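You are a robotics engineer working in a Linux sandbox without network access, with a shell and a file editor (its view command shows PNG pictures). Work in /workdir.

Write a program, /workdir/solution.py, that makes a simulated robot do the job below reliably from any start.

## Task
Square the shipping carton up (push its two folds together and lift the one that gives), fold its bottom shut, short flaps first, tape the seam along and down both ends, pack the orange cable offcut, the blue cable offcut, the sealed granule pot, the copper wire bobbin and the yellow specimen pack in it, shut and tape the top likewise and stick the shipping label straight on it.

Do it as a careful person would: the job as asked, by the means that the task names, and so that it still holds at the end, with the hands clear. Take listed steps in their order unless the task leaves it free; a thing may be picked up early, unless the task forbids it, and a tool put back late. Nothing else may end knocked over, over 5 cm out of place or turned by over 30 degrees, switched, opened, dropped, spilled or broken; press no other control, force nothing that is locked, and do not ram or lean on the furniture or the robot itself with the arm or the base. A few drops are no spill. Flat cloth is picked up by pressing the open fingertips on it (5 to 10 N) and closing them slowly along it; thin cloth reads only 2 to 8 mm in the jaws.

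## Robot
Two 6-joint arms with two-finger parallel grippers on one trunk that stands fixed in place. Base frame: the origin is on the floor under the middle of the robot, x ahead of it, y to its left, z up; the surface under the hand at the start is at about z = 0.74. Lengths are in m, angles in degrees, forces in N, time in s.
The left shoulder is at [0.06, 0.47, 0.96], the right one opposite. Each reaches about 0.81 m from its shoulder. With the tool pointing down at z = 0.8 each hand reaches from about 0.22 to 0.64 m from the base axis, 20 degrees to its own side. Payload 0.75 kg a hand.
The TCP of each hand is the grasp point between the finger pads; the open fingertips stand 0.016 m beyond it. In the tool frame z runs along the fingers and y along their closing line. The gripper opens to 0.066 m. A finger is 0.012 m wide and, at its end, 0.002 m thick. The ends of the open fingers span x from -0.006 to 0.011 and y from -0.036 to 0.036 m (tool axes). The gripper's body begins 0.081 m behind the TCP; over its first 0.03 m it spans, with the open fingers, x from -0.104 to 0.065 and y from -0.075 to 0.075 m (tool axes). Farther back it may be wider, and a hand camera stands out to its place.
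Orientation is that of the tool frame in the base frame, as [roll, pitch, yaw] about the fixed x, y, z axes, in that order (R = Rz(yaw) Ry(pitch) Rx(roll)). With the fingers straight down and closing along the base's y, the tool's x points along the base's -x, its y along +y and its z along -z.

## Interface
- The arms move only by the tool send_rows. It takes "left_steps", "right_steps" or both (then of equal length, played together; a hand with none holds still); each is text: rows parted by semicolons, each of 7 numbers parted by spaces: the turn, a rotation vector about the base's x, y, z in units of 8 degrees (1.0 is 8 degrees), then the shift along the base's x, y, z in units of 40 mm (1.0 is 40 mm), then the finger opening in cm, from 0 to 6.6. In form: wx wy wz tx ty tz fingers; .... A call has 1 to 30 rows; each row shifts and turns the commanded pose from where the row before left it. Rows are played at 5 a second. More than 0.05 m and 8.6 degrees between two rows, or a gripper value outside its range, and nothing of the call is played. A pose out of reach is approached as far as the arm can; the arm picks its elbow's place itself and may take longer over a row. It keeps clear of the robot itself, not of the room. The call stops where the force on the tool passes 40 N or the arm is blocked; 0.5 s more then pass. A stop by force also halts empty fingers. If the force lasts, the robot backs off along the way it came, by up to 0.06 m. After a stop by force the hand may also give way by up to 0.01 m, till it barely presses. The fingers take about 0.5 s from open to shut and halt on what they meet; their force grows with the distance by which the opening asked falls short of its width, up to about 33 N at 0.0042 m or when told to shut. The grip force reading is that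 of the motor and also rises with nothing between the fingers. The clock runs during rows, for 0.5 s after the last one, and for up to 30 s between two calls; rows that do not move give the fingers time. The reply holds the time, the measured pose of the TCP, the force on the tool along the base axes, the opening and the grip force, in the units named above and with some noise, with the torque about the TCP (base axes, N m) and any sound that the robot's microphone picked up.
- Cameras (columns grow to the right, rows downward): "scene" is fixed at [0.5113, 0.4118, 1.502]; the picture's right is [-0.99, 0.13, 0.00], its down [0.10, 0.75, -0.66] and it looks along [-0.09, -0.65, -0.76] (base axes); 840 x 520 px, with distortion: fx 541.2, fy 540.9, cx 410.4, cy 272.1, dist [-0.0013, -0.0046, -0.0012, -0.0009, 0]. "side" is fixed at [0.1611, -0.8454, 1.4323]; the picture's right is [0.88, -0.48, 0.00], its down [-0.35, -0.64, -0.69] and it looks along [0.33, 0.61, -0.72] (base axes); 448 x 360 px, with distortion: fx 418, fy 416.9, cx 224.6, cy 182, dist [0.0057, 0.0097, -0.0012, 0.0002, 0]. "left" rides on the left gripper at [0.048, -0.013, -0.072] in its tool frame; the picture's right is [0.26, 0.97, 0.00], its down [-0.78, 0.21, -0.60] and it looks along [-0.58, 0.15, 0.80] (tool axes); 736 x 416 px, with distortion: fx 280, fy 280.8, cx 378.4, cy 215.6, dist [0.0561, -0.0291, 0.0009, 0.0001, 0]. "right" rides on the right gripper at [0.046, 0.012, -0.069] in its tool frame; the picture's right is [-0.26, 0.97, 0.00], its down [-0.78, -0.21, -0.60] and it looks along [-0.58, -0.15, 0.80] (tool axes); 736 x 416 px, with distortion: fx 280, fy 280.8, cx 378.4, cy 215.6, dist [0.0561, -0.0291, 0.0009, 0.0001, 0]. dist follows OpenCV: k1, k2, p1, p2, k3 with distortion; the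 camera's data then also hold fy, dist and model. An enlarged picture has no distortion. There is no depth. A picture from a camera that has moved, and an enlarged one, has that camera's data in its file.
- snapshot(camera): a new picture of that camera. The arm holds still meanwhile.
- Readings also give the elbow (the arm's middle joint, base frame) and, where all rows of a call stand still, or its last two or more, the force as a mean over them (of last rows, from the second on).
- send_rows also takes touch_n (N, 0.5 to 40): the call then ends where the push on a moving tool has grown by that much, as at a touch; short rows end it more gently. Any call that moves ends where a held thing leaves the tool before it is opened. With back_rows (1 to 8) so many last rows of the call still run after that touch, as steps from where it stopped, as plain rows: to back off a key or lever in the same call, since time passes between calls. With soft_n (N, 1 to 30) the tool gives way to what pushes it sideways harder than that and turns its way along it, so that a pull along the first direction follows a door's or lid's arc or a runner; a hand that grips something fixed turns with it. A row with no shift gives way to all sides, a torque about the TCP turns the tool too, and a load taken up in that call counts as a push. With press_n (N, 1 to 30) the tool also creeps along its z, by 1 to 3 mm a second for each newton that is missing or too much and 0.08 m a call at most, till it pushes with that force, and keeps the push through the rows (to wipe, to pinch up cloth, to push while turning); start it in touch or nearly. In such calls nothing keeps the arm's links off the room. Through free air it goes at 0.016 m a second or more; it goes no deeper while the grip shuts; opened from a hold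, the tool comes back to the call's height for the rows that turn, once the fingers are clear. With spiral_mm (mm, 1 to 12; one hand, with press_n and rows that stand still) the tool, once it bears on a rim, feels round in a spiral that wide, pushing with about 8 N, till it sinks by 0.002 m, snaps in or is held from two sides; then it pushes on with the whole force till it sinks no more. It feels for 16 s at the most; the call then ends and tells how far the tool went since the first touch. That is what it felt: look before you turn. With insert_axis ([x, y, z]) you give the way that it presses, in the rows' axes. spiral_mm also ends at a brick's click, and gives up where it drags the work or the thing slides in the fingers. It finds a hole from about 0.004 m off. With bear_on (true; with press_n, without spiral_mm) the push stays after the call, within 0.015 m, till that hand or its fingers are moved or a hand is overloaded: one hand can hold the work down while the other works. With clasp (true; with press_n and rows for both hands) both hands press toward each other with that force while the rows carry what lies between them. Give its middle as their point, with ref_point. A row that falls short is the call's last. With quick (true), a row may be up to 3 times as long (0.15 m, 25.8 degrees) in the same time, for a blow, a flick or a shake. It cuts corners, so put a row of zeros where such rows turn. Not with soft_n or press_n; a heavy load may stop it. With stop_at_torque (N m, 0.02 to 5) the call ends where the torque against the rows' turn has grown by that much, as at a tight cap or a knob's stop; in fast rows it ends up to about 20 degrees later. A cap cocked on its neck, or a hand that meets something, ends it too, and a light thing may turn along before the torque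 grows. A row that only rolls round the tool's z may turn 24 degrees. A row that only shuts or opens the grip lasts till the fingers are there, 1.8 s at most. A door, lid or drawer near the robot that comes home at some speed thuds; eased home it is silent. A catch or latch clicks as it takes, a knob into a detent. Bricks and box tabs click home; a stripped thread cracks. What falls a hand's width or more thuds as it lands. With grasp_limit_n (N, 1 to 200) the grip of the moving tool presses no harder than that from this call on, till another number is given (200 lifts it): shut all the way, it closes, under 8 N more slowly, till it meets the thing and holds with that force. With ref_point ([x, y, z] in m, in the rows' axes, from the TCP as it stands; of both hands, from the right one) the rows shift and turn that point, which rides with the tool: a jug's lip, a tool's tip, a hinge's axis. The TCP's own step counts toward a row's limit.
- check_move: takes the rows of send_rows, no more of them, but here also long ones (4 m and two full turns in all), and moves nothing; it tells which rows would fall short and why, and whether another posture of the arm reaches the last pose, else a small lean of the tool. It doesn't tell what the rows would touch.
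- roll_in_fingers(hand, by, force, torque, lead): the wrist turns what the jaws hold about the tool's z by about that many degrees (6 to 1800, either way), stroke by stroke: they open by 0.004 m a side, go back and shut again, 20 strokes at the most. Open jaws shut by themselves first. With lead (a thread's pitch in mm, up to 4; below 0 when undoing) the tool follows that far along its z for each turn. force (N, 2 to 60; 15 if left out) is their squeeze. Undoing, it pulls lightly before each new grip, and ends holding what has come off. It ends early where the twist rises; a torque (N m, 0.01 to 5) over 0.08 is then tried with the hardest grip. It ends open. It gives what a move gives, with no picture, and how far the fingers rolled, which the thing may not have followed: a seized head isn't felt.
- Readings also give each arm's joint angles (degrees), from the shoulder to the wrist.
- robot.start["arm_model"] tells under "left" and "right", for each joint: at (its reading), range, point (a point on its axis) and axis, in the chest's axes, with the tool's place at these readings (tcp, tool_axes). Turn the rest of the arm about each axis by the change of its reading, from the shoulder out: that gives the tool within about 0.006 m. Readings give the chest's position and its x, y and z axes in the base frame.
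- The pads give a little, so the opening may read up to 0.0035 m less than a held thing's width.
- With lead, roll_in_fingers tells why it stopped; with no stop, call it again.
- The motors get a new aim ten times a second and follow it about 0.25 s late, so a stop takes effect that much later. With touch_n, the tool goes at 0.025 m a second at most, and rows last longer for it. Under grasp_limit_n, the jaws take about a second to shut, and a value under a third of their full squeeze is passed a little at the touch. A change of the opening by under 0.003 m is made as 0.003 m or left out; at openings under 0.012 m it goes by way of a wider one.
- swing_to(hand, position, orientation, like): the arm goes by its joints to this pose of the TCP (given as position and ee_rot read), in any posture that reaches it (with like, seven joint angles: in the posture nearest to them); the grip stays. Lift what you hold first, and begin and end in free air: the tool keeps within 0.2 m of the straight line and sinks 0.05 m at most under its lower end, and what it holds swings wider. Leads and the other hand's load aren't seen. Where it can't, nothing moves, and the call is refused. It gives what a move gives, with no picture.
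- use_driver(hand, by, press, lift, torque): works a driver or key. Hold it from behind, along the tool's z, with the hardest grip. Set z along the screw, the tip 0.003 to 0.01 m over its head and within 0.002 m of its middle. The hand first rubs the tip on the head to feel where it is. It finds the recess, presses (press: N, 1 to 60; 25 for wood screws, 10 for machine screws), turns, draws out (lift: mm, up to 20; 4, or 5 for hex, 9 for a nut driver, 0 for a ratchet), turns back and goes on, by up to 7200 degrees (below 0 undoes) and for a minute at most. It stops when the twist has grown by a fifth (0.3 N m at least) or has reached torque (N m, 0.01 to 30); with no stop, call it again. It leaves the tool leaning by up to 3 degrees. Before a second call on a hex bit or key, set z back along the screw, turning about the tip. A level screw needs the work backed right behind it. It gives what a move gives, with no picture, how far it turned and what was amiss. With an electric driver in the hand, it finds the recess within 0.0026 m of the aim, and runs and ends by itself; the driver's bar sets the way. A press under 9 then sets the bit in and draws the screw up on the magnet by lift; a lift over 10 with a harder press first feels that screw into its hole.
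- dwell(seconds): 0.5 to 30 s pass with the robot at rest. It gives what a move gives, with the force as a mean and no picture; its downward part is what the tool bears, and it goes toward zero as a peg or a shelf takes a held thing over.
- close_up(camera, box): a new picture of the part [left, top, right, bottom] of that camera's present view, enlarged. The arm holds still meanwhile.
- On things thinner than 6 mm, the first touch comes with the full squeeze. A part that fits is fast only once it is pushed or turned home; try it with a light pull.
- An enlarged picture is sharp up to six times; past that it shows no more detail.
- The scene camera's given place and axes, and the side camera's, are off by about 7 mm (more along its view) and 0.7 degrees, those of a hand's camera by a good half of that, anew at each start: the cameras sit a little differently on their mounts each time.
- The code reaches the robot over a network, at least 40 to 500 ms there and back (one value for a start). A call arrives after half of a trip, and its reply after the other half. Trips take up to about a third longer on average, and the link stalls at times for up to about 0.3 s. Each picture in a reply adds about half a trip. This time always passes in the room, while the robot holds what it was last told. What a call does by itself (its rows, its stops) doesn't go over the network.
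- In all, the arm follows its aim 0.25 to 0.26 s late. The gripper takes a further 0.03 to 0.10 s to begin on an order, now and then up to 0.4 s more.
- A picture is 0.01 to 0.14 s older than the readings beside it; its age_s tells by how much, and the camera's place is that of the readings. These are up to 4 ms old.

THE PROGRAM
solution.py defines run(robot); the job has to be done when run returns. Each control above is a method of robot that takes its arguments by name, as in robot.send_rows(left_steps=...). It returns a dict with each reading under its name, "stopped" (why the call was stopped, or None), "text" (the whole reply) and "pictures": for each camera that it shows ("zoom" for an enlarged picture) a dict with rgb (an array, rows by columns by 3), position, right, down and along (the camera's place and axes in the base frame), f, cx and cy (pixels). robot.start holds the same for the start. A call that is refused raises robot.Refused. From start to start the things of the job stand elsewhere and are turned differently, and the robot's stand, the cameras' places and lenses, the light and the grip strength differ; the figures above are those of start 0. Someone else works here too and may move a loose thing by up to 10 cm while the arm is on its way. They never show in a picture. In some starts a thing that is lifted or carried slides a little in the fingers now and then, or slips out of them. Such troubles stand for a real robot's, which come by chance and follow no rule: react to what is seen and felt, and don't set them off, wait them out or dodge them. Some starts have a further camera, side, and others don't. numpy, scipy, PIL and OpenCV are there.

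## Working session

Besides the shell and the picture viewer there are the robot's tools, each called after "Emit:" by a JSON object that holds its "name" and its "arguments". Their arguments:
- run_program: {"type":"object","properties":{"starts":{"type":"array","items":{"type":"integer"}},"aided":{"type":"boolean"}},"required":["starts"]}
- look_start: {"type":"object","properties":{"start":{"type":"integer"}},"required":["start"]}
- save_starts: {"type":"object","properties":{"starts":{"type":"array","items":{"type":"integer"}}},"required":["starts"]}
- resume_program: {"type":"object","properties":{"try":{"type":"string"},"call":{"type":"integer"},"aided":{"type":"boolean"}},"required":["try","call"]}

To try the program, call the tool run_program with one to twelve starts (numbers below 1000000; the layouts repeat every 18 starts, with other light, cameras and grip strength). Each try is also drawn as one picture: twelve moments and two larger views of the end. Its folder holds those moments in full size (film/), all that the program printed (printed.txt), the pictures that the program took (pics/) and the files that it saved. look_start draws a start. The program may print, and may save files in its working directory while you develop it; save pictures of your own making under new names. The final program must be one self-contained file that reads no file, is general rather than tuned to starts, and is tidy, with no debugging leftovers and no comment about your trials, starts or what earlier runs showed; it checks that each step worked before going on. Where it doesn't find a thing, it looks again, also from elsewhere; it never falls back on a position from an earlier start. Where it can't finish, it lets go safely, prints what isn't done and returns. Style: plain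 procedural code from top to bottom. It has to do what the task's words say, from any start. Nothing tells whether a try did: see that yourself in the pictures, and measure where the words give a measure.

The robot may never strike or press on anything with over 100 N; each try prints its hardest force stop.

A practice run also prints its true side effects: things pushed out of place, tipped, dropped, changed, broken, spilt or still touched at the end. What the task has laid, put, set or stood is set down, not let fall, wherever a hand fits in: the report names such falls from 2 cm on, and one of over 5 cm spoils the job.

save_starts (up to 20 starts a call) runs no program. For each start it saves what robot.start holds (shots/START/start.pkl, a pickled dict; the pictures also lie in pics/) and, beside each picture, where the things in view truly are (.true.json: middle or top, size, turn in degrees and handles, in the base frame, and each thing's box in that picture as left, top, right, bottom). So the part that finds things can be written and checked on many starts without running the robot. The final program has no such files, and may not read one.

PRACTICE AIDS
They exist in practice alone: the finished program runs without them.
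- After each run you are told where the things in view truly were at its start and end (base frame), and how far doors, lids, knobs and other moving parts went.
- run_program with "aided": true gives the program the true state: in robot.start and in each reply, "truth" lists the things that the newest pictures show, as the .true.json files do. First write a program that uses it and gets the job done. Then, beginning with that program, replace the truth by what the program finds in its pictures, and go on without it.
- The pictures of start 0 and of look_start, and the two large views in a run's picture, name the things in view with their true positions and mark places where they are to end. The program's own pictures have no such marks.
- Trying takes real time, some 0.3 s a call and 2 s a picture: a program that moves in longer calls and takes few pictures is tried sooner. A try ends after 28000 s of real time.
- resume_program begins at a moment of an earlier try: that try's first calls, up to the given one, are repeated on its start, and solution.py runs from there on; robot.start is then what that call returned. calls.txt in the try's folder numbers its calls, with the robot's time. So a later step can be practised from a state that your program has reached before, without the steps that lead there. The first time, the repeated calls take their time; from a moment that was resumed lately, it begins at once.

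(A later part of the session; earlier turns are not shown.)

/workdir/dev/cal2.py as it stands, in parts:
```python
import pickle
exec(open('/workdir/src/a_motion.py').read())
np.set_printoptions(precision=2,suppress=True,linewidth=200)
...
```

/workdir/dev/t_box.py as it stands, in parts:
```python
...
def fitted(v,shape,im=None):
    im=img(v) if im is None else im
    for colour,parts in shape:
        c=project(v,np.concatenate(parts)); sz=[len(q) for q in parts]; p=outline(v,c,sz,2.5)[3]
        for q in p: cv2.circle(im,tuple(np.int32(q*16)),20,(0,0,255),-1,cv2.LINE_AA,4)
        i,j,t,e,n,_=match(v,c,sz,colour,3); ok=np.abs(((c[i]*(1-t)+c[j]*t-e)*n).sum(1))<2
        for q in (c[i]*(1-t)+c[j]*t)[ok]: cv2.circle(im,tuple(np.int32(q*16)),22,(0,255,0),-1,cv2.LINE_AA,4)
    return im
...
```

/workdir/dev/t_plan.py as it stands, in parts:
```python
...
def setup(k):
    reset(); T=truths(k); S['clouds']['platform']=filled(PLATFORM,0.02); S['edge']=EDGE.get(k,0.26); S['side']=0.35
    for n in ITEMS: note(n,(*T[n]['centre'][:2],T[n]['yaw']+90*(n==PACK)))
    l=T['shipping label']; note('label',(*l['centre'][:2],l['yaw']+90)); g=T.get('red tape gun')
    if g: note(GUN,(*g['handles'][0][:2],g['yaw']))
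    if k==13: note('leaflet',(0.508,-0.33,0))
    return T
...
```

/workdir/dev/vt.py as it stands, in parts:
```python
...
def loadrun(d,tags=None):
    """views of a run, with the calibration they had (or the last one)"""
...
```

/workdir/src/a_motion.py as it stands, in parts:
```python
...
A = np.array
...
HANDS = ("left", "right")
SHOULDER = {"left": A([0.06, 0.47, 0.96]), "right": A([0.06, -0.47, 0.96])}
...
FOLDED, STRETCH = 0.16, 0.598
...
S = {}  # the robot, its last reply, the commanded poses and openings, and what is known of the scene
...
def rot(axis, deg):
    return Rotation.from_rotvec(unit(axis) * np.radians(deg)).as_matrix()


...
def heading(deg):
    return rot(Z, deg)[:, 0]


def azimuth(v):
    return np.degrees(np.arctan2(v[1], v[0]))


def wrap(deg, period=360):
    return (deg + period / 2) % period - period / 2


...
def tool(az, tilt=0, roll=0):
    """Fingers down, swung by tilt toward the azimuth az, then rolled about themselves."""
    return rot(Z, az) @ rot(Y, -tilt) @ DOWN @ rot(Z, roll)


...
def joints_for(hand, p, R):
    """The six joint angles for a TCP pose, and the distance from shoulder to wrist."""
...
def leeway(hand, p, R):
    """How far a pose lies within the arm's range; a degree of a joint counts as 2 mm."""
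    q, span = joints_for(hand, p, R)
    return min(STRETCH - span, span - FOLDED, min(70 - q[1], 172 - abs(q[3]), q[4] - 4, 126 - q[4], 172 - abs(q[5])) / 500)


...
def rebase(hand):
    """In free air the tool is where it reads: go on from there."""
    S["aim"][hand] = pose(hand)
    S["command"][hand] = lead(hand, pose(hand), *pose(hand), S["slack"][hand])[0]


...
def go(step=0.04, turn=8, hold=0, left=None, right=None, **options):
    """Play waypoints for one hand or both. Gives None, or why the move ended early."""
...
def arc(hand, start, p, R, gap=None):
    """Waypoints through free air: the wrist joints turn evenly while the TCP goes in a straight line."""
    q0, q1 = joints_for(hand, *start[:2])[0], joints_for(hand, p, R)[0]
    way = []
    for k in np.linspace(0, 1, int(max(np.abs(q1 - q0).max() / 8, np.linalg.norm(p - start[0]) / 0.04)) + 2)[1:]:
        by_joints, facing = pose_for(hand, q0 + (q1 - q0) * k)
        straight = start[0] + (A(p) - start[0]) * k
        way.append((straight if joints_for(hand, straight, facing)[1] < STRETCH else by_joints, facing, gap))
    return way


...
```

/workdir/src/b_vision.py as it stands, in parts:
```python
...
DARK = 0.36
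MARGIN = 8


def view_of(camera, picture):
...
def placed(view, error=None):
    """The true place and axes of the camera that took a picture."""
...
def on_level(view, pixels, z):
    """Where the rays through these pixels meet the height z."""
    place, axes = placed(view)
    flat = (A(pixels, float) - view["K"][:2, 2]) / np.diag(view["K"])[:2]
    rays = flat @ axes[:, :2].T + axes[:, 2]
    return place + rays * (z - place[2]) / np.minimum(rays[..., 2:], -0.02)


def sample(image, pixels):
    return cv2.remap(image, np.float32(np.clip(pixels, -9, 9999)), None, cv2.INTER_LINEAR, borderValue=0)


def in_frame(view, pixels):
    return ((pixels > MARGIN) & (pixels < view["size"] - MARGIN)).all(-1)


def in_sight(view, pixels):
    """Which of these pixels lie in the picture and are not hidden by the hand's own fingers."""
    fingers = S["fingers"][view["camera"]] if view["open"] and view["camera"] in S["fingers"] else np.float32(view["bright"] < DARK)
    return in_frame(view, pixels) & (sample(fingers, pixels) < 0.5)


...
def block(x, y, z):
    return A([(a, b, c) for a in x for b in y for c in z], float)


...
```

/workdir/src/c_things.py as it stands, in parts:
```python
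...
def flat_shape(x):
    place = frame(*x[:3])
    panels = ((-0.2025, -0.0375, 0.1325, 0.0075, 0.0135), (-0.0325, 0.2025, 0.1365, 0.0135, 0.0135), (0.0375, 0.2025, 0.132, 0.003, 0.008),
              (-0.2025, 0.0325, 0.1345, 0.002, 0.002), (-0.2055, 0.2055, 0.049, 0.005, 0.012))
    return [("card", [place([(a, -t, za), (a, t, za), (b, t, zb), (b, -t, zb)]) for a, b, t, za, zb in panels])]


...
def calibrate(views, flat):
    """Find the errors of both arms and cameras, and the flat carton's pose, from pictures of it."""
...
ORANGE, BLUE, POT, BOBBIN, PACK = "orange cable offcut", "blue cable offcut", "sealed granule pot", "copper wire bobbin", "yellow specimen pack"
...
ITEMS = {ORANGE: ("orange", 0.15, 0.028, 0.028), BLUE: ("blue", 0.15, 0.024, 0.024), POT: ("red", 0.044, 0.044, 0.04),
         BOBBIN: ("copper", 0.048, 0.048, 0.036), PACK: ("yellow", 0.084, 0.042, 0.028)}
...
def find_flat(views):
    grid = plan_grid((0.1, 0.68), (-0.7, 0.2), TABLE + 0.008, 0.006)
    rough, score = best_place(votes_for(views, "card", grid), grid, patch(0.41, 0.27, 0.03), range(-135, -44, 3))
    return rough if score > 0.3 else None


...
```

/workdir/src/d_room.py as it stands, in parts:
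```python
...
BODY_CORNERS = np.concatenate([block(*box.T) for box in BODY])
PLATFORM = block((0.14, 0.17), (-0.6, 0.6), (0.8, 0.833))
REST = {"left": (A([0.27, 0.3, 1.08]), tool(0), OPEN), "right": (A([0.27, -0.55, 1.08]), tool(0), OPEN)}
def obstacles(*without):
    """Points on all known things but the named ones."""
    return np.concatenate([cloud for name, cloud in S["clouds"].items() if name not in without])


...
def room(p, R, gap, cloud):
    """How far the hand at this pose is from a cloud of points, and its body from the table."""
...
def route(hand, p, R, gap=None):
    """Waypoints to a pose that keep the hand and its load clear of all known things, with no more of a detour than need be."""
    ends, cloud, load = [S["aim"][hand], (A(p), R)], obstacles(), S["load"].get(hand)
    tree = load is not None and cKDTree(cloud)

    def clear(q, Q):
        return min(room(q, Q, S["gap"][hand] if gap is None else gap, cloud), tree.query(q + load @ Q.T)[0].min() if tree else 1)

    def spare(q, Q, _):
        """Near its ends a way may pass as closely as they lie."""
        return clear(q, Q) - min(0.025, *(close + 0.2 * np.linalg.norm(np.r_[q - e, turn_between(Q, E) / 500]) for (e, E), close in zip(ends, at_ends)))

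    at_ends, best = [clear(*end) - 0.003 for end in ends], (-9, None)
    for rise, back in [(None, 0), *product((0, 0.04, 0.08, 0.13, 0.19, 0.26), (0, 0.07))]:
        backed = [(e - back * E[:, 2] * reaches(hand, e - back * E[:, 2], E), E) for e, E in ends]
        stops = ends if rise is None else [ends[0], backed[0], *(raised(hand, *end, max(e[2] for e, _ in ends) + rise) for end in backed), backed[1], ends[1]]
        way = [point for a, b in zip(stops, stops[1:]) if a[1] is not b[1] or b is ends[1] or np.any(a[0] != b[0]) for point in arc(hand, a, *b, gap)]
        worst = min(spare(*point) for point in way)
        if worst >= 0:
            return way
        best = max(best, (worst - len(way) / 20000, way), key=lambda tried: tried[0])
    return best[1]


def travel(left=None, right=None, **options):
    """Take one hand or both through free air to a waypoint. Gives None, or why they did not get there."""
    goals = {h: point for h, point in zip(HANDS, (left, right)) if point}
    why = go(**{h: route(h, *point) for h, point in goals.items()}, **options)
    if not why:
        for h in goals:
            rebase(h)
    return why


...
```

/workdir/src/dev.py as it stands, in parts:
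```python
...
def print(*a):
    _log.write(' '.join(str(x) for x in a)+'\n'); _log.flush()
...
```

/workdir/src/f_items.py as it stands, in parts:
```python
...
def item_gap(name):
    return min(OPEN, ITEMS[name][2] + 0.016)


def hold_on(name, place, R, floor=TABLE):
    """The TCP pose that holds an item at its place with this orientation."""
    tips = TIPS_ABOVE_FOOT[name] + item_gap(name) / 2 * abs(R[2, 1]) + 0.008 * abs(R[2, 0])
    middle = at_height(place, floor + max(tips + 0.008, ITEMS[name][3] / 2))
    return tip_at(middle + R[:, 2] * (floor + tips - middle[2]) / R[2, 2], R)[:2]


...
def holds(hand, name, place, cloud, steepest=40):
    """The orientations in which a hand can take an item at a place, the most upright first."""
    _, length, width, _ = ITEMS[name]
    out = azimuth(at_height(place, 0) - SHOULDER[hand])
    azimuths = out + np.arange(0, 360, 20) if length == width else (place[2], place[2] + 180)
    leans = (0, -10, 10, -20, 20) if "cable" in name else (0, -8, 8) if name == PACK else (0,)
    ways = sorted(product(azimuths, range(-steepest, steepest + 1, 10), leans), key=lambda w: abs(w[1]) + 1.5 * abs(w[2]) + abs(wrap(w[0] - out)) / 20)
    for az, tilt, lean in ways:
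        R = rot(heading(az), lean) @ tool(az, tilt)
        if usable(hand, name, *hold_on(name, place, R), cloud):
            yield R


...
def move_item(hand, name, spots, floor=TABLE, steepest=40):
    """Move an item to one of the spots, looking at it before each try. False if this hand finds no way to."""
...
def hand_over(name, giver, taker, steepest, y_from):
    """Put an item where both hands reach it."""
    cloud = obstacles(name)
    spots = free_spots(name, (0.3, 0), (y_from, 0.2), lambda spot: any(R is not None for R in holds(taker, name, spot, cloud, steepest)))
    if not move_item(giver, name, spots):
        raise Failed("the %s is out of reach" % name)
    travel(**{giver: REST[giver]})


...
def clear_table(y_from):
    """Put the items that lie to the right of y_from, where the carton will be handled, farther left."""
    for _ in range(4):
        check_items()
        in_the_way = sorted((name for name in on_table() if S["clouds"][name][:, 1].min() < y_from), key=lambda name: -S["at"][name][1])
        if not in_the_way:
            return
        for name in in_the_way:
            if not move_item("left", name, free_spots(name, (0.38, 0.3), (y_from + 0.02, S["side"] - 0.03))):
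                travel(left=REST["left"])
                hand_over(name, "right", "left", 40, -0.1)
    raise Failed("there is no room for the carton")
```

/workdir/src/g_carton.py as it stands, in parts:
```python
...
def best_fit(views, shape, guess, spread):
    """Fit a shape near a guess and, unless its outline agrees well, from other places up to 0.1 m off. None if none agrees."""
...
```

Emit:
{"name": "run_program", "arguments": {"starts": [18,31,25], "aided": true}}

```text
start 18: the program ran to its end; ended at 291 s after 140 calls; force stops 0; side effects: none; picture: runs/050_start18/film.png
truly, at the start (base frame, m): shipping carton middle [0.481, -0.288, 0.742], turned -113.0 degrees; orange cable offcut middle [0.377, -0.091, 0.754], turned 2.0 degrees; shipping carton inside top [0.44, -0.271, 0.828], turned -113.0 degrees; blue cable offcut middle [0.392, -0.041, 0.752], turned 3.0 degrees; sealed granule pot middle [0.384, 0.129, 0.76], turned 117.0 degrees; copper wire bobbin middle [0.349, 0.033, 0.758], turned -153.0 degrees; yellow specimen pack middle [0.56, 0.094, 0.754], turned -129.0 degrees; shipping label middle [0.56, -0.05, 0.815], turned -90.0 degrees; shipping carton front bottom flap middle [0.395, -0.252, 0.742], turned to 0.0 degrees (shut 90.0, open 0.0); shipping carton left bottom flap middle [0.412, -0.221, 0.749], turned to 0.0 degrees (shut 90.0, open 0.0); shipping carton back bottom flap middle [0.329, -0.409, 0.752], turned to 0.0 degrees (shut 90.0, open 0.0); shipping carton left wall middle [0.495, -0.256, 0.749], turned to 2.0 degrees (shut 90.0, open 0.0); shipping carton back wall middle [0.415, -0.445, 0.752], turned to 178.0 degrees (shut 90.0, open 0.0); shipping carton right bottom flap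 middle [0.319, -0.442, 0.745], turned to -0.0 degrees (shut 90.0, open 0.0); shipping carton right wall middle [0.402, -0.477, 0.745], turned to 2.0 degrees (shut 90.0, open 0.0); shipping carton front top flap middle [0.568, -0.325, 0.742], turned to 0.0 degrees (shut 90.0, open 0.0)
truly, at the end (base frame, m): shipping carton middle [0.324, -0.231, 0.742], turned -89.0 degrees; orange cable offcut middle [0.485, 0.207, 0.754], turned 32.0 degrees; shipping carton inside top [0.279, -0.232, 0.828], turned -89.0 degrees; blue cable offcut middle [0.406, 0.226, 0.752], turned -147.0 degrees; sealed granule pot middle [0.384, 0.129, 0.76], turned 117.0 degrees; copper wire bobbin middle [0.369, 0.286, 0.758], turned -151.0 degrees; yellow specimen pack middle [0.56, 0.094, 0.754], turned -129.0 degrees; shipping label middle [0.56, -0.05, 0.815], turned -90.0 degrees; shipping carton left wall middle [0.321, -0.105, 0.829], turned to 92.5 degrees (shut 90.0, open 0.0); shipping carton left top flap middle [0.411, -0.104, 0.829], turned to -0.0 degrees (shut 90.0, open 0.0); shipping carton left bottom flap middle [0.231, -0.107, 0.829], turned to 0.1 degrees (shut 90.0, open 0.0); shipping carton back wall middle [0.324, -0.224, 0.915], turned to 87.5 degrees (shut 90.0, open 0.0); shipping carton back top flap middle [0.417, -0.222, 0.915], turned to 0.0 degrees (shut 90.0, open 0.0); shipping carton back bottom flap middle [0.23, -0.225, 0.915], turned to 0.0 degrees (shut 90.0, open 0.0); label feeder middle [0.586, -0.05, 0.777], turned -90.0 degrees; shipping carton right bottom flap middle [0.236, -0.351, 0.828], turned to 0.0 degrees (shut 90.0, open 0.0)
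truly, parts that move: shipping carton front bottom flap turns from 90 (shut) to 0 (open) degrees: 0 at the start, 0 to 0.1 on the way, 0.1 at the end; shipping carton left bottom flap turns from 90 (shut) to 0 (open) degrees: 0 at the start, 0 to 0.4 on the way, 0.1 at the end; shipping carton back bottom flap turns from 90 (shut) to 0 (open) degrees: 0 at the start, 0 to 0 on the way, 0 at the end; shipping carton left wall turns from 90 (shut) to 0 (open) degrees: 2 at the start, 2 to 135 on the way, 92.5 at the end; shipping carton back wall turns from 90 (shut) to 0 (open) degrees: 178 at the start, 45 to 178 on the way, 87.5 at the end; shipping carton right bottom flap turns from 90 (shut) to 0 (open) degrees: -0 at the start, -0 to -0 on the way, 0 at the end; shipping carton right wall turns from 90 (shut) to 0 (open) degrees: 2 at the start, 2 to 135 on the way, 92.5 at the end; shipping carton front top flap turns from 90 (shut) to 0 (open) degrees: 0 at the start, 0 to 0.1 on the way, 0.1 at the end

start 31: the program ran to its end; ended at 214 s after 95 calls; force stops 2, the hardest at 40 N; side effects: none; picture: runs/050_start31/film.png
truly, at the start (base frame, m): shipping carton middle [0.252, -0.233, 0.742], turned -84.0 degrees; orange cable offcut middle [0.283, -0.049, 0.754], turned 163.0 degrees; shipping carton inside top [0.208, -0.237, 0.828], turned -84.0 degrees; blue cable offcut middle [0.274, 0.023, 0.752], turned -3.0 degrees; sealed granule pot middle [0.345, 0.084, 0.76], turned -93.0 degrees; copper wire bobbin middle [0.372, 0.156, 0.758], turned 124.0 degrees; yellow specimen pack middle [0.521, 0.168, 0.754], turned 126.0 degrees; shipping label middle [0.481, 0.005, 0.815], turned -105.0 degrees; label feeder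 middle [0.506, -0.001, 0.777], turned -105.0 degrees; shipping carton back top flap middle [0.362, -0.393, 0.752], turned to 0.0 degrees (shut 90.0, open 0.0); shipping carton back wall middle [0.269, -0.402, 0.752], turned to 178.0 degrees (shut 90.0, open 0.0); shipping carton right top flap middle [0.362, -0.428, 0.745], turned to -0.0 degrees (shut 90.0, open 0.0); shipping carton right wall middle [0.272, -0.437, 0.745], turned to 2.0 degrees (shut 90.0, open 0.0); shipping carton front top flap middle [0.346, -0.224, 0.742], turned to 0.0 degrees (shut 90.0, open 0.0); shipping carton left top flap middle [0.338, -0.189, 0.749], turned to 0.0 degrees (shut 90.0, open 0.0); leaflet middle [0.601, -0.331, 0.873], turned -88.0 degrees
truly, at the end (base frame, m): orange cable offcut middle [0.373, 0.231, 0.754], turned 163.0 degrees; shipping carton inside top [0.108, -0.332, 0.828], turned -57.0 degrees; blue cable offcut middle [0.371, 0.309, 0.752], turned -2.0 degrees; sealed granule pot middle [0.345, 0.084, 0.76], turned -93.0 degrees; copper wire bobbin middle [0.372, 0.156, 0.758], turned 124.0 degrees; yellow specimen pack middle [0.521, 0.168, 0.754], turned 126.0 degrees; shipping label middle [0.481, 0.005, 0.815], turned -105.0 degrees; label feeder middle [0.506, -0.001, 0.777], turned -105.0 degrees; shipping carton right wall middle [0.259, -0.479, 0.745], turned to 2.0 degrees (shut 90.0, open 0.0); shipping carton back wall middle [0.239, -0.449, 0.752], turned to 178.0 degrees (shut 90.0, open 0.0); shipping carton right top flap middle [0.334, -0.429, 0.745], turned to 0.2 degrees (shut 90.0, open 0.0); shipping carton back top flap middle [0.318, -0.397, 0.751], turned to 0.2 degrees (shut 90.0, open 0.0); shipping carton right bottom flap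 middle [0.184, -0.528, 0.745], turned to 0.3 degrees (shut 90.0, open 0.0); shipping carton back bottom flap middle [0.161, -0.501, 0.752], turned to -0.0 degrees (shut 90.0, open 0.0); red tape gun middle [0.403, -0.658, 0.769], turned -12.0 degrees; shipping carton left top flap middle [0.201, -0.229, 0.748], turned to 0.4 degrees (shut 90.0, open 0.0)
truly, parts that move: shipping carton back top flap turns from 90 (shut) to 0 (open) degrees: 0 at the start, 0 to 0.2 on the way, 0.2 at the end; shipping carton back wall turns from 90 (shut) to 0 (open) degrees: 178 at the start, 174.4 to 178 on the way, 178 at the end; shipping carton right top flap turns from 90 (shut) to 0 (open) degrees: -0 at the start, -0.2 to 0.2 on the way, 0.2 at the end; shipping carton right wall turns from 90 (shut) to 0 (open) degrees: 2 at the start, 2 to 5.6 on the way, 2 at the end; shipping carton front top flap turns from 90 (shut) to 0 (open) degrees: 0 at the start, -3.6 to 0.1 on the way, -0 at the end; shipping carton left top flap turns from 90 (shut) to 0 (open) degrees: 0 at the start, 0 to 0.4 on the way, 0.4 at the end; shipping carton right bottom flap turns from 90 (shut) to 0 (open) degrees: -0 at the start, -10.3 to 0.4 on the way, 0.3 at the end; shipping carton back bottom flap turns from 90 (shut) to 0 (open) degrees: 0 at the start, 0 to 0 on the way, -0 at the end

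start 25: the program ran to its end; ended at 98 s after 48 calls; force stops 0; side effects: none; picture: runs/050_start25/film.png
truly, at the start (base frame, m): shipping carton middle [0.439, -0.29, 0.742], turned -89.0 degrees; orange cable offcut middle [0.369, 0.113, 0.754], turned -89.0 degrees; shipping carton inside top [0.395, -0.291, 0.828], turned -89.0 degrees; blue cable offcut middle [0.449, -0.012, 0.752], turned -10.0 degrees; sealed granule pot middle [0.495, 0.064, 0.76], turned 109.0 degrees; copper wire bobbin middle [0.409, -0.092, 0.758], turned 73.0 degrees; yellow specimen pack middle [0.644, 0.076, 0.754], turned 4.0 degrees; shipping label middle [0.599, -0.072, 0.815], turned -92.0 degrees; spindle tube middle [0.55, 0.7, 0.788], turned -90.0 degrees; drum stave middle [0.511, 0.783, 0.792], turned 180.0 degrees; shipping carton left bottom flap middle [0.349, -0.256, 0.749], turned to 0.0 degrees (shut 90.0, open 0.0); drum stave middle [0.553, 0.783, 0.792], turned 180.0 degrees; shipping carton front bottom flap middle [0.345, -0.291, 0.742], turned to 0.0 degrees (shut 90.0, open 0.0); shipping carton left wall middle [0.439, -0.255, 0.749], turned to 2.0 degrees (shut 90.0, open 0.0); drum stave middle [0.595, 0.783, 0.792], turned 180.0 degrees; shipping carton left top flap middle [0.529, -0.254, 0.749], turned to 0.0 degrees (shut 90.0, open 0.0)
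truly, at the end (base frame, m): shipping carton middle [0.439, -0.29, 0.742], turned -89.0 degrees; orange cable offcut middle [0.411, 0.288, 0.754], turned 1.0 degrees; shipping carton inside top [0.395, -0.291, 0.828], turned -89.0 degrees; blue cable offcut middle [0.449, -0.012, 0.752], turned -10.0 degrees; sealed granule pot middle [0.495, 0.064, 0.76], turned 109.0 degrees; copper wire bobbin middle [0.409, -0.092, 0.758], turned 73.0 degrees; yellow specimen pack middle [0.644, 0.076, 0.754], turned 4.0 degrees; shipping label middle [0.599, -0.072, 0.815], turned -92.0 degrees; shipping carton back bottom flap middle [0.347, -0.461, 0.752], turned to 0.0 degrees (shut 90.0, open 0.0); shipping carton back wall middle [0.441, -0.46, 0.752], turned to 178.0 degrees (shut 90.0, open 0.0); shipping carton front bottom flap middle [0.345, -0.291, 0.742], turned to 0.0 degrees (shut 90.0, open 0.0); shipping carton back top flap middle [0.535, -0.459, 0.752], turned to 0.0 degrees (shut 90.0, open 0.0)
truly, parts that move: shipping carton left bottom flap turns from 90 (shut) to 0 (open) degrees: 0 at the start, 0 to 0 on the way, 0 at the end; shipping carton front bottom flap turns from 90 (shut) to 0 (open) degrees: 0 at the start, 0 to 0 on the way, 0 at the end; shipping carton left wall turns from 90 (shut) to 0 (open) degrees: 2 at the start, 2 to 2 on the way, 2 at the end; shipping carton left top flap turns from 90 (shut) to 0 (open) degrees: 0 at the start, 0 to 0 on the way, 0 at the end; shipping carton back bottom flap turns from 90 (shut) to 0 (open) degrees: 0 at the start, 0 to 0 on the way, 0 at the end; shipping carton back wall turns from 90 (shut) to 0 (open) degrees: 178 at the start, 178 to 178 on the way, 178 at the end; shipping carton back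 top flap turns from 90 (shut) to 0 (open) degrees: 0 at the start, 0 to 0 on the way, 0 at the end; shipping carton front top flap turns from 90 (shut) to 0 (open) degrees: 0 at the start, 0 to 0 on the way, 0 at the end
```

```bash
cd /workdir; for s in 18 31 25; do echo == $s; cat runs/050_start$s/log.txt | cut -c1-170; done
```

```text
== 18
  edge 0.262 leaflet None
MARK survey t= 68.1
goal [  0.335  -0.3   -90.   ]
  [87] take left copper wir False tilt 0 gap 63.8
  [99] take left copper wir True tilt 10 gap 42.7
  set left 372 286 29 True
  [123] take left blue cable True tilt 14 gap 24.4
  set left 412 226 -146 True
  [153] take left orange cab True tilt 22 gap 26.2
  set left 492 206 32 True
MARK cleared t= 171.2
  FLAT 454 -363 -112.3 true 448 -366 -113.0
  drag r(342 -271 752) e(7 -1 5) F(9 1 4)
  FLAT 336 -271 -112.5 true 331 -272 -113.0
  drag l(317 -128 751) e(12 -7 15) F(7 -15 2) r(338 -394 753) e(3 6 4) F(-10 4 18)
  FLAT 347 -285 -87.6 true 341 -289 -88.0
  drag l(342 -121 750) e(7 0 15) F(-4 19 12) r(343 -397 753) e(8 2 5) F(9 3 8)
  FLAT 333 -300 -88.6 true 326 -304 -89.0
MARK dragged t= 207.7
  push l(331 -92 740) e(3 4 3) F(-9 27 16) r(341 -506 745) e(3 -11 2) F(3 -16 5)
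  136 r(339 -216 859) e(5 -3 9) F(-7 -9 16)
  BOX lying 330 -224 -89 2 0 0 0 0 agree 0.66
   T  C(324 -231 742) yaw-89 W=92
MARK opened t= 276.8
  STOP left: row 6 (row 6: joint 5 at its end; short by 0.007 m and 0.0 degrees)
FAILED stood the carton was not found
== 31
  edge 0.182 leaflet [ 0.518 -0.308  0.   ]
MARK survey t= 68.0
goal [  0.32  -0.36 -90.  ]
  [84] take left blue cable True tilt 0 gap 23.4
    touched left 370 308 744 F 0 -1 5
  set left 372 310 -2 True
  [107] take left orange cab True tilt 0 gap 27.2
    touched left 372 230 743 F -3 1 5
  set left 372 230 -17 True
MARK cleared t= 124.9
  FLAT 310 -314 -89.0 true 261 -318 -84.0
  drag l(360 -185 755) e(10 -5 22) F(-5 16 17) r(325 -458 754) e(4 2 5) F(-7 4 15)
  FLAT 321 -369 -89.5 true 276 -367 -84.0
MARK dragged t= 141.7
  push l(327 -160 742) e(8 6 5) F(-10 29 15) r(325 -576 744) e(1 -11 2) F(3 -21 1)
  STOP stopped in row 12 (right hand): F passed its limit at 40 N (the readings are from after th
  STOP stopped in row 5 (left hand): F passed its limit at 40 N (the readings are from after the 
  136 r(324 -267 854) e(3 16 3) F(2 -1 4)
FAILED opened the carton was not found
== 25
  edge 0.302 leaflet None
MARK survey t= 67.0
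goal [  0.365  -0.3   -90.   ]
  [83] take left orange cab True tilt 0 gap 27.5
  set left 412 286 0 True
FAILED cleared the yellow specimen pack is out of reach
```

```bash
cd /workdir; cat dev/t_lay.py; ls shots | tr '\n' ' '; cat > /tmp/r.py <<'E'
NOPLAN=1; exec(open('/workdir/dev/t_plan.py').read())
for k in range(18):
    try: T=setup(k)
    except Exception as e: print(k,'missing',e); continue
    o=''
    for n in ITEMS:
        cl=obstacles(*ITEMS)
        r=[next(holds(h,n,S['at'][n],cl),None) for h in HANDS]
        d=np.linalg.norm(S['at'][n][:2]-SHOULDER['left'][:2])
        o+=' | %s %d,%d d%d %s'%(n[:3],*(S['at'][n][:2]*100),d*100,''.join('-' if R is None else h[0] for R,h in zip(r,HANDS)))
    print(k,o)
E
python3 /tmp/r.py
```

```text
exec(open('/workdir/dev/vt.py').read())
def truths(k):
    T={}
    for f in glob.glob(f'/workdir/shots/{k}/pics/*.true.json'):
        d=json.load(open(f)); d=d if isinstance(d,list) else d.get('things',d)
        for t in d: T[t['name']]=t
    return T
if __name__=='__main__' and 'NOMAIN' not in globals():
  for k in range(18):
    T=truths(k); o='%2d'%k
    for n in ITEMS:
        if n not in T: o+=' |        -          '; continue
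        c=A(T[n]['centre']); d=c-SHOULDER['left']; o+=' | %3d %4d L%2d R%2d %s'%(c[0]*1e3,c[1]*1e3,np.hypot(*d[:2])*100,np.hypot(*(c-SHOULDER['right'])[:2])*100,'%3d'%wrap(T[n]['yaw']+90*(n==PACK)-azimuth(d),180) if n not in(POT,BOBBIN) else '')
    t=T.get('shipping carton',dict(centre=[0,0,0],yaw=0)); m=A(t['centre'])+0.085*heading(t['yaw']); l=T.get('shipping label'); print(o,'| flat %d %d %d'%(m[0]*1e3,m[1]*1e3,t['yaw']),'lab %d %d'%(l['centre'][0]*1e3,l['centre'][1]*1e3) if l else '')
0 1 10 11 12 13 14 15 16 17 2 3 4 5 6 7 8 9 0  | ora 37,-9 d64 lr | blu 39,-4 d60 lr | sea 38,12 d47 lr | cop 34,3 d52 lr | yel 56,9 d62 l-
1  | ora 29,1 d51 lr | blu 32,7 d47 lr | sea 37,13 d46 lr | cop 28,27 d30 l- | yel 43,26 d42 l-
2  | ora 34,-4 d58 lr | blu 35,2 d53 lr | sea 46,9 d55 lr | cop 46,17 d50 l- | yel 34,17 d40 l-
3  | ora 45,8 d54 l- | blu 35,17 d41 l- | sea 31,28 d31 l- | cop 63,25 d61 l- | yel 43,34 d39 l-
4  | ora 41,2 d57 lr | blu 34,9 d46 lr | sea 44,28 d42 l- | cop 38,20 d41 l- | yel 26,24 d30 l-
5  | ora 36,9 d48 lr | blu 25,13 d38 lr | sea 33,37 d28 l- | cop 37,25 d38 l- | yel 44,18 d48 l-
6  | ora 37,4 d52 lr | blu 48,29 d45 l- | sea 31,14 d40 lr | cop 41,21 d43 l- | yel 45,12 d52 l-
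7  | ora 36,11 d47 lr | blu 44,-1 d61 lr | sea 49,6 d59 lr | cop 40,-9 d66 lr | yel 64,7 d70 --
8  | ora 35,-2 d57 lr | blu 50,19 d52 l- | sea 30,9 d45 lr | cop 39,9 d49 lr | yel 54,10 d60 l-
9  | ora 31,-9 d61 lr | blu 38,0 d56 lr | sea 25,7 d44 lr | cop 33,16 d41 lr | yel 46,14 d51 l-
10  | ora 30,11 d42 lr | blu 28,19 d35 l- | sea 40,28 d39 l- | cop 36,36 d32 l- | yel 59,23 d58 l-
11  | ora 32,-3 d57 lr | blu 32,2 d52 lr | sea 55,20 d55 l- | cop 29,14 d40 lr | yel 38,10 d49 l-
12  | ora 32,11 d44 lr | blu 31,17 d39 l- | sea 27,34 d24 l- | cop 36,31 d34 l- | yel 45,33 d41 l-
13  | ora 28,-4 d56 lr | blu 27,2 d49 lr | sea 34,8 d47 lr | cop 37,15 d44 l- | yel 52,16 d55 l-
14  | ora 37,-4 d59 lr | blu 37,2 d54 lr | sea 37,12 d47 lr | cop 50,20 d51 l- | yel 51,11 d57 l-
15  | ora 42,-4 d63 lr | blu 44,18 d48 l- | sea 41,7 d53 lr | cop 31,13 d42 lr | yel 52,7 d61 l-
16  | ora 40,-4 d62 lr | blu 40,2 d56 lr | sea 50,19 d52 l- | cop 43,9 d52 lr | yel 31,11 d43 lr
17  | ora 38,7 d51 lr | blu 46,33 d42 l- | sea 38,28 d37 l- | cop 39,17 d44 l- | yel 63,24 d62 l-
```

```bash
cd /workdir; cat > /tmp/f.py <<'E'
NOMAIN=1; exec(open('/workdir/dev/t_box.py').read())
V=loadrun('050_start31'); W=[v for v in V if v['tag']=='see_flat']
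print([ (placed(v)[0],placed(v)[1][:,2]) for v in W])
cv2.imwrite('/tmp/m.png',np.hstack([fitted(v,flat_shape(x)) for v,x in zip(W,((0.31,-0.314,-89),(0.321,-0.369,-89.5)))]))
E
python3 /tmp/f.py
```

```text
[(array([ 0.21, -0.32,  1.15]), array([ 0.31, -0.12, -0.94])), (array([ 0.17, -0.42,  1.05]), array([ 0.51,  0.03, -0.86]))]
```

View /tmp/m.png

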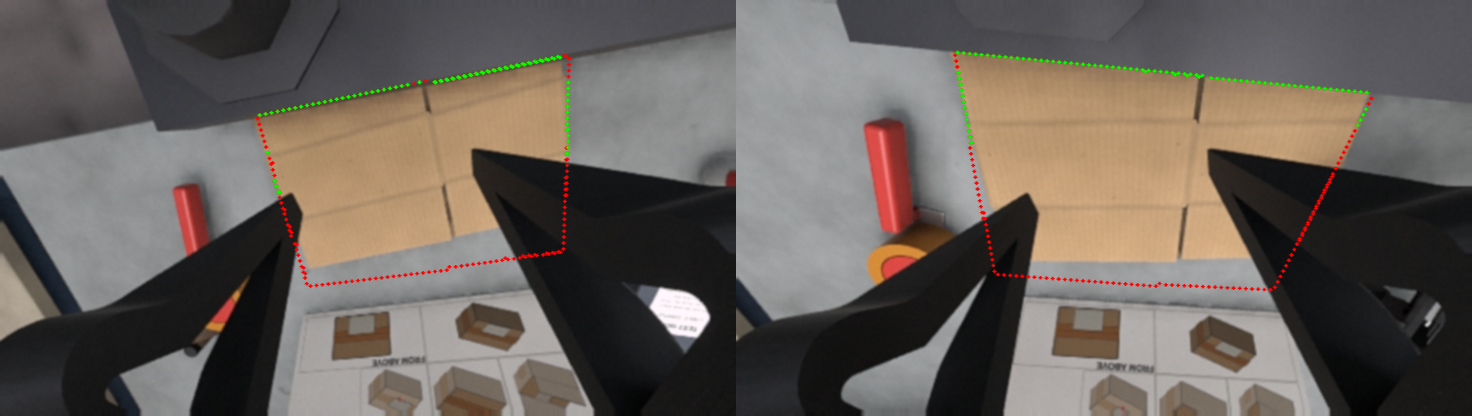

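```bash
cd /workdir; python3 - <<'E'
import pickle
st=pickle.load(open('shots/0/start.pkl','rb')); print([ (j['range']) for j in (st['arm_model']['left'] if isinstance(st['arm_model']['left'],list) else st['arm_model']['left']['joints'])])
def sub(f,a,b):
    s=open(f).read(); assert a in s,(f,a); open(f,'w').write(s.replace(a,b))
sub('src/b_vision.py','''are not hidden by the hand's own fingers."""''','''are not hidden by the hand's own fingers or the robot's platform."""''')
sub('src/b_vision.py','''    return in_frame(view, pixels) & (sample(fingers, pixels) < 0.5)''','''    return in_frame(view, pixels) & (sample(fingers, pixels) < 0.5) & (on_level(view, pixels, PLATFORM_TOP)[..., 0] > PLATFORM_FRONT + 0.008)''')
sub('src/b_vision.py','MARGIN = 8\n','MARGIN = 8\nPLATFORM_FRONT, PLATFORM_TOP = 0.17, 0.833\n')
sub('src/d_room.py','PLATFORM = block((0.14, 0.17), (-0.6, 0.6), (0.8, 0.833))','PLATFORM = block((0.14, PLATFORM_FRONT), (-0.6, 0.6), (0.8, PLATFORM_TOP))')
sub('src/a_motion.py','straight if joints_for(hand, straight, facing)[1] < STRETCH else by_joints','straight if leeway(hand, straight, facing) > -0.008 and joints_for(hand, straight, facing)[1] < STRETCH else by_joints')
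sub('src/d_room.py','''        worst = min(spare(*point) for point in way)
''','''        worst = min(min(spare(*point), leeway(hand, *point[:2]) + 0.009) for point in way)
''')
sub('src/d_room.py','''    why = go(**{h: route(h, *point) for h, point in goals.items()}, **options)
    if not why:
        for h in goals:
            rebase(h)
    return why
''','''    for _ in range(2):
        why = go(**{h: route(h, *point) for h, point in goals.items()}, **options)
        if not why or "out of reach" not in why:
            break
    if not why:
        for h in goals:
            rebase(h)
    return why
''')
sub('src/f_items.py','''    azimuths = out + np.arange(0, 360, 20) if length == width else (place[2], place[2] + 180)
''','''    azimuths = np.arange(0, 360, 20) if length == width else [half + askew for half in (0, 180) for askew in (0, -12, 12)[:3 if steepest > 40 else 1]]
''')
sub('src/f_items.py','''key=lambda w: abs(w[1]) + 1.5 * abs(w[2]) + abs(wrap(w[0] - out)) / 20)
    for az, tilt, lean in ways:
        R = rot(heading(az), lean) @ tool(az, tilt)
''','''key=lambda w: abs(w[1]) + 1.5 * abs(w[2])
                  + abs(wrap(place[2] + w[0] - out)) / 20 + 2 * abs(wrap(w[0], 180)) * (length != width))
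    for turn, tilt, lean in ways:
        R = rot(heading(place[2] + turn), lean) @ tool(place[2] + turn, tilt)
''')
sub('src/f_items.py','''    if not move_item(giver, name, spots):
''','''    if not (move_item(giver, name, spots) or move_item(giver, name, spots, steepest=60)):
''')
sub('src/f_items.py','''if S["clouds"][name][:, 1].min() < y_from)''','''if (S["clouds"][name][:, :2] < (0.58, y_from)).all(1).any())''')
E
grep -n "def carry" -A4 src/g_carton.py; cat > /tmp/r.py <<'E'
NOPLAN=1; exec(open('/workdir/dev/t_plan.py').read())
T=setup(7); t=time.time()
H=list(holds('left',PACK,S['at'][PACK],obstacles(PACK),60)); print(len(H),time.time()-t,[ (round(azimuth(R[:,2])),round(np.degrees(np.arccos(-R[2,2])))) for R in H])
E
python3 /tmp/r.py; cat > /tmp/f.py <<'E'
NOMAIN=1; exec(open('/workdir/dev/t_box.py').read())
V=loadrun('050_start31'); W=[v for v in V if v['tag']=='see_flat']
for v,g in zip(W,((0.262,-0.318,-84),(0.32,-0.36,-90))): print(best_fit([v],flat_shape,A(g),(0.03,0.03,10))*[1e3,1e3,1],S['agreement'])
V=loadrun('050_start31',['survey'])[:12]; S['error']={h:np.zeros(15) for h in HANDS}; S['fingers']={}
r=find_flat(V); x,e,a=calibrate(V,r); print(r,x*[1e3,1e3,1],a.T)
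E
python3 /tmp/f.py
```

```text
96:def carry(keys):
97-    """Clasp the carton at the first of some poses, each given as for clasp_on, carry it through the others and let go."""
98-    if travel(**clasp_on(*keys[0], 0.022)):
99-        return
100-    settle(**clasp_on(*keys[0], 0.022))
0 0.017621994018554688 []
[ 310.29 -314.25  -88.96] 0.5947712418300654
[ 321.37 -368.79  -89.48] 0.5844155844155844
[  0.26  -0.32 -90.  ] [ 264.55 -316.78  -84.72] [[117 132  76  88 136  74   0  70  82  89 111  69]
 [117 142  76  88 175  75   0  71  87  91 147  69]]Traceback (most recent call last):
  File "<stdin>", line 2, in <module>
KeyError: 'joints'
```

```bash
cd /workdir; cat > /workdir/dev/ed.py <<'E'
def sub(f,a,b):
    f='/workdir/src/'+f if '/' not in f else f
    s=open(f).read(); assert s.count(a)==1,(f,s.count(a),a); open(f,'w').write(s.replace(a,b))
def between(f,a,b,new):
    f='/workdir/src/'+f if '/' not in f else f
    s=open(f).read(); i=s.index(a); j=s.index(b,i) if b else len(s); open(f,'w').write(s[:i]+new+s[j:])
E
python3 - <<'E'
import pickle
exec(open('/workdir/dev/ed.py').read())
st=pickle.load(open('shots/0/start.pkl','rb')); print(str(st['arm_model']['left'])[:900])
sub('src/b_vision.py','''are not hidden by the hand's own fingers."""''','''are not hidden by the hand's own fingers or the robot's platform."""''')
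sub('src/b_vision.py','''    return in_frame(view, pixels) & (sample(fingers, pixels) < 0.5)''','''    return in_frame(view, pixels) & (sample(fingers, pixels) < 0.5) & (on_level(view, pixels, PLATFORM_TOP)[..., 0] > PLATFORM_FRONT + 0.008)''')
sub('src/b_vision.py','MARGIN = 8\n','MARGIN = 8\nPLATFORM_FRONT, PLATFORM_TOP = 0.17, 0.833\n')
sub('src/d_room.py','PLATFORM = block((0.14, 0.17), (-0.6, 0.6), (0.8, 0.833))','PLATFORM = block((0.14, PLATFORM_FRONT), (-0.6, 0.6), (0.8, PLATFORM_TOP))')
sub('src/a_motion.py','straight if joints_for(hand, straight, facing)[1] < STRETCH else by_joints','straight if leeway(hand, straight, facing) > -0.008 and joints_for(hand, straight, facing)[1] < STRETCH else by_joints')
sub('src/d_room.py','''        worst = min(spare(*point) for point in way)
''','''        worst = min(min(spare(*point), leeway(hand, *point[:2]) + 0.009) for point in way)
''')
sub('src/d_room.py','''    why = go(**{h: route(h, *point) for h, point in goals.items()}, **options)
    if not why:
''','''    for _ in range(2):
        why = go(**{h: route(h, *point) for h, point in goals.items()}, **options)
        if not why or "out of reach" not in why:
            break
    if not why:
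''')
sub('src/f_items.py','''    azimuths = out + np.arange(0, 360, 20) if length == width else (place[2], place[2] + 180)
''','''    azimuths = np.arange(0, 360, 20) if length == width else [half + askew for half in (0, 180) for askew in (0, -12, 12)[:3 if steepest > 40 else 1]]
''')
sub('src/f_items.py','''key=lambda w: abs(w[1]) + 1.5 * abs(w[2]) + abs(wrap(w[0] - out)) / 20)
    for az, tilt, lean in ways:
        R = rot(heading(az), lean) @ tool(az, tilt)
''','''key=lambda w: abs(w[1]) + 1.5 * abs(w[2])
                  + abs(wrap(place[2] + w[0] - out)) / 20 + 2 * abs(wrap(w[0], 180)) * (length != width))
    for turn, tilt, lean in ways:
        R = rot(heading(place[2] + turn), lean) @ tool(place[2] + turn, tilt)
''')
sub('src/f_items.py','''    if not move_item(giver, name, spots):
''','''    if not (move_item(giver, name, spots) or move_item(giver, name, spots, steepest=60)):
''')
sub('src/f_items.py','''if S["clouds"][name][:, 1].min() < y_from)''','''if (S["clouds"][name][:, :2] < (0.58, y_from)).all(1).any())''')
E
python3 /tmp/r.py; python3 /tmp/f.py
```

```text
{'at': [62.52, 33.17, 0.0, 38.58, -0.01, 109.07, 62.41], 'range': [[-175.0, 175.0], [-104.0, 70.0], [0.0, 0.0], [2.0, 178.0], [-175.0, 175.0], [-105.0, 126.0], [-175.0, 175.0]], 'point': [[0.06, 0.47, -0.048], [0.06, 0.47, 0.0], [0.06, 0.47, 0.0], [0.1587, 0.2802, 0.2185], [0.2464, 0.1116, 0.2812], [0.2902, 0.0274, 0.3125], [0.2895, 0.0287, 0.2078]], 'axis': [[0.0, 0.0, -1.0], [0.8872, 0.4614, 0.0], [0.0, 0.0, 0.0], [0.8872, 0.4614, 0.0], [-0.4381, 0.8426, -0.3132], [0.8872, 0.4614, 0.0002], [0.0064, -0.0127, 0.9999]], 'slides': [False, False, False, False, False, False, False], 'tcp': [0.289, 0.0299, 0.1128], 'tool_axes': [[-1.0, 0.0012, 0.0057], [0.0013, 0.9999, 0.0127], [-0.0056, 0.0127, -0.9999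]]}
0 0.04339289665222168 []
[ 263.06 -315.28  -84.53] 0.9534883720930233
[ 277.23 -363.7   -84.09] 0.9444444444444444
[  0.26  -0.32 -90.  ] [ 264.52 -316.73  -84.72] [[113 132  76  88 136  74   0  71  82  86 111  69]
 [113 142  76  88 137  75   0  71  87  88 112  69]]
```

```bash
cd /workdir; cat > /tmp/r.py <<'E'
NOPLAN=1; exec(open('/workdir/dev/t_plan.py').read())
T=setup(7); pl=S['at'][PACK]; cl=obstacles(PACK); res=[]
for turn,tilt,lean in product((0,12,20,180,192,200),range(-60,61,10),(0,-8,8,-16,16)):
    R=rot(heading(pl[2]+turn),lean)@tool(pl[2]+turn,tilt); p,R=hold_on(PACK,pl,R)
    a,b,c=leeway('left',p,R),leeway('left',p-0.07*R[:,2],R),room(p,R,item_gap(PACK),cl)
    res.append((round(min(a-0.015,b-0.015,c-0.005)*1e3),turn,tilt,lean,round(a*1e3),round(b*1e3),round(c*1e3)))
for r in sorted(res)[::-1][:10]: print(r)
E
python3 /tmp/r.py
```

```text
(-1, 200, 50, 16, 14, 35, 23)
(-2, 200, 40, 16, 13, 39, 37)
(-2, 20, -40, -16, 13, 39, 17)
(-5, 200, 60, 16, 10, 37, 5)
(-6, 200, 50, 8, 9, 39, 25)
(-7, 192, 50, 16, 8, 38, 23)
(-7, 192, 40, 16, 8, 40, 41)
(-7, 12, -40, -16, 8, 40, 17)
(-9, 200, 60, 8, 6, 33, 6)
(-10, 200, 40, 8, 5, 37, 41)
```

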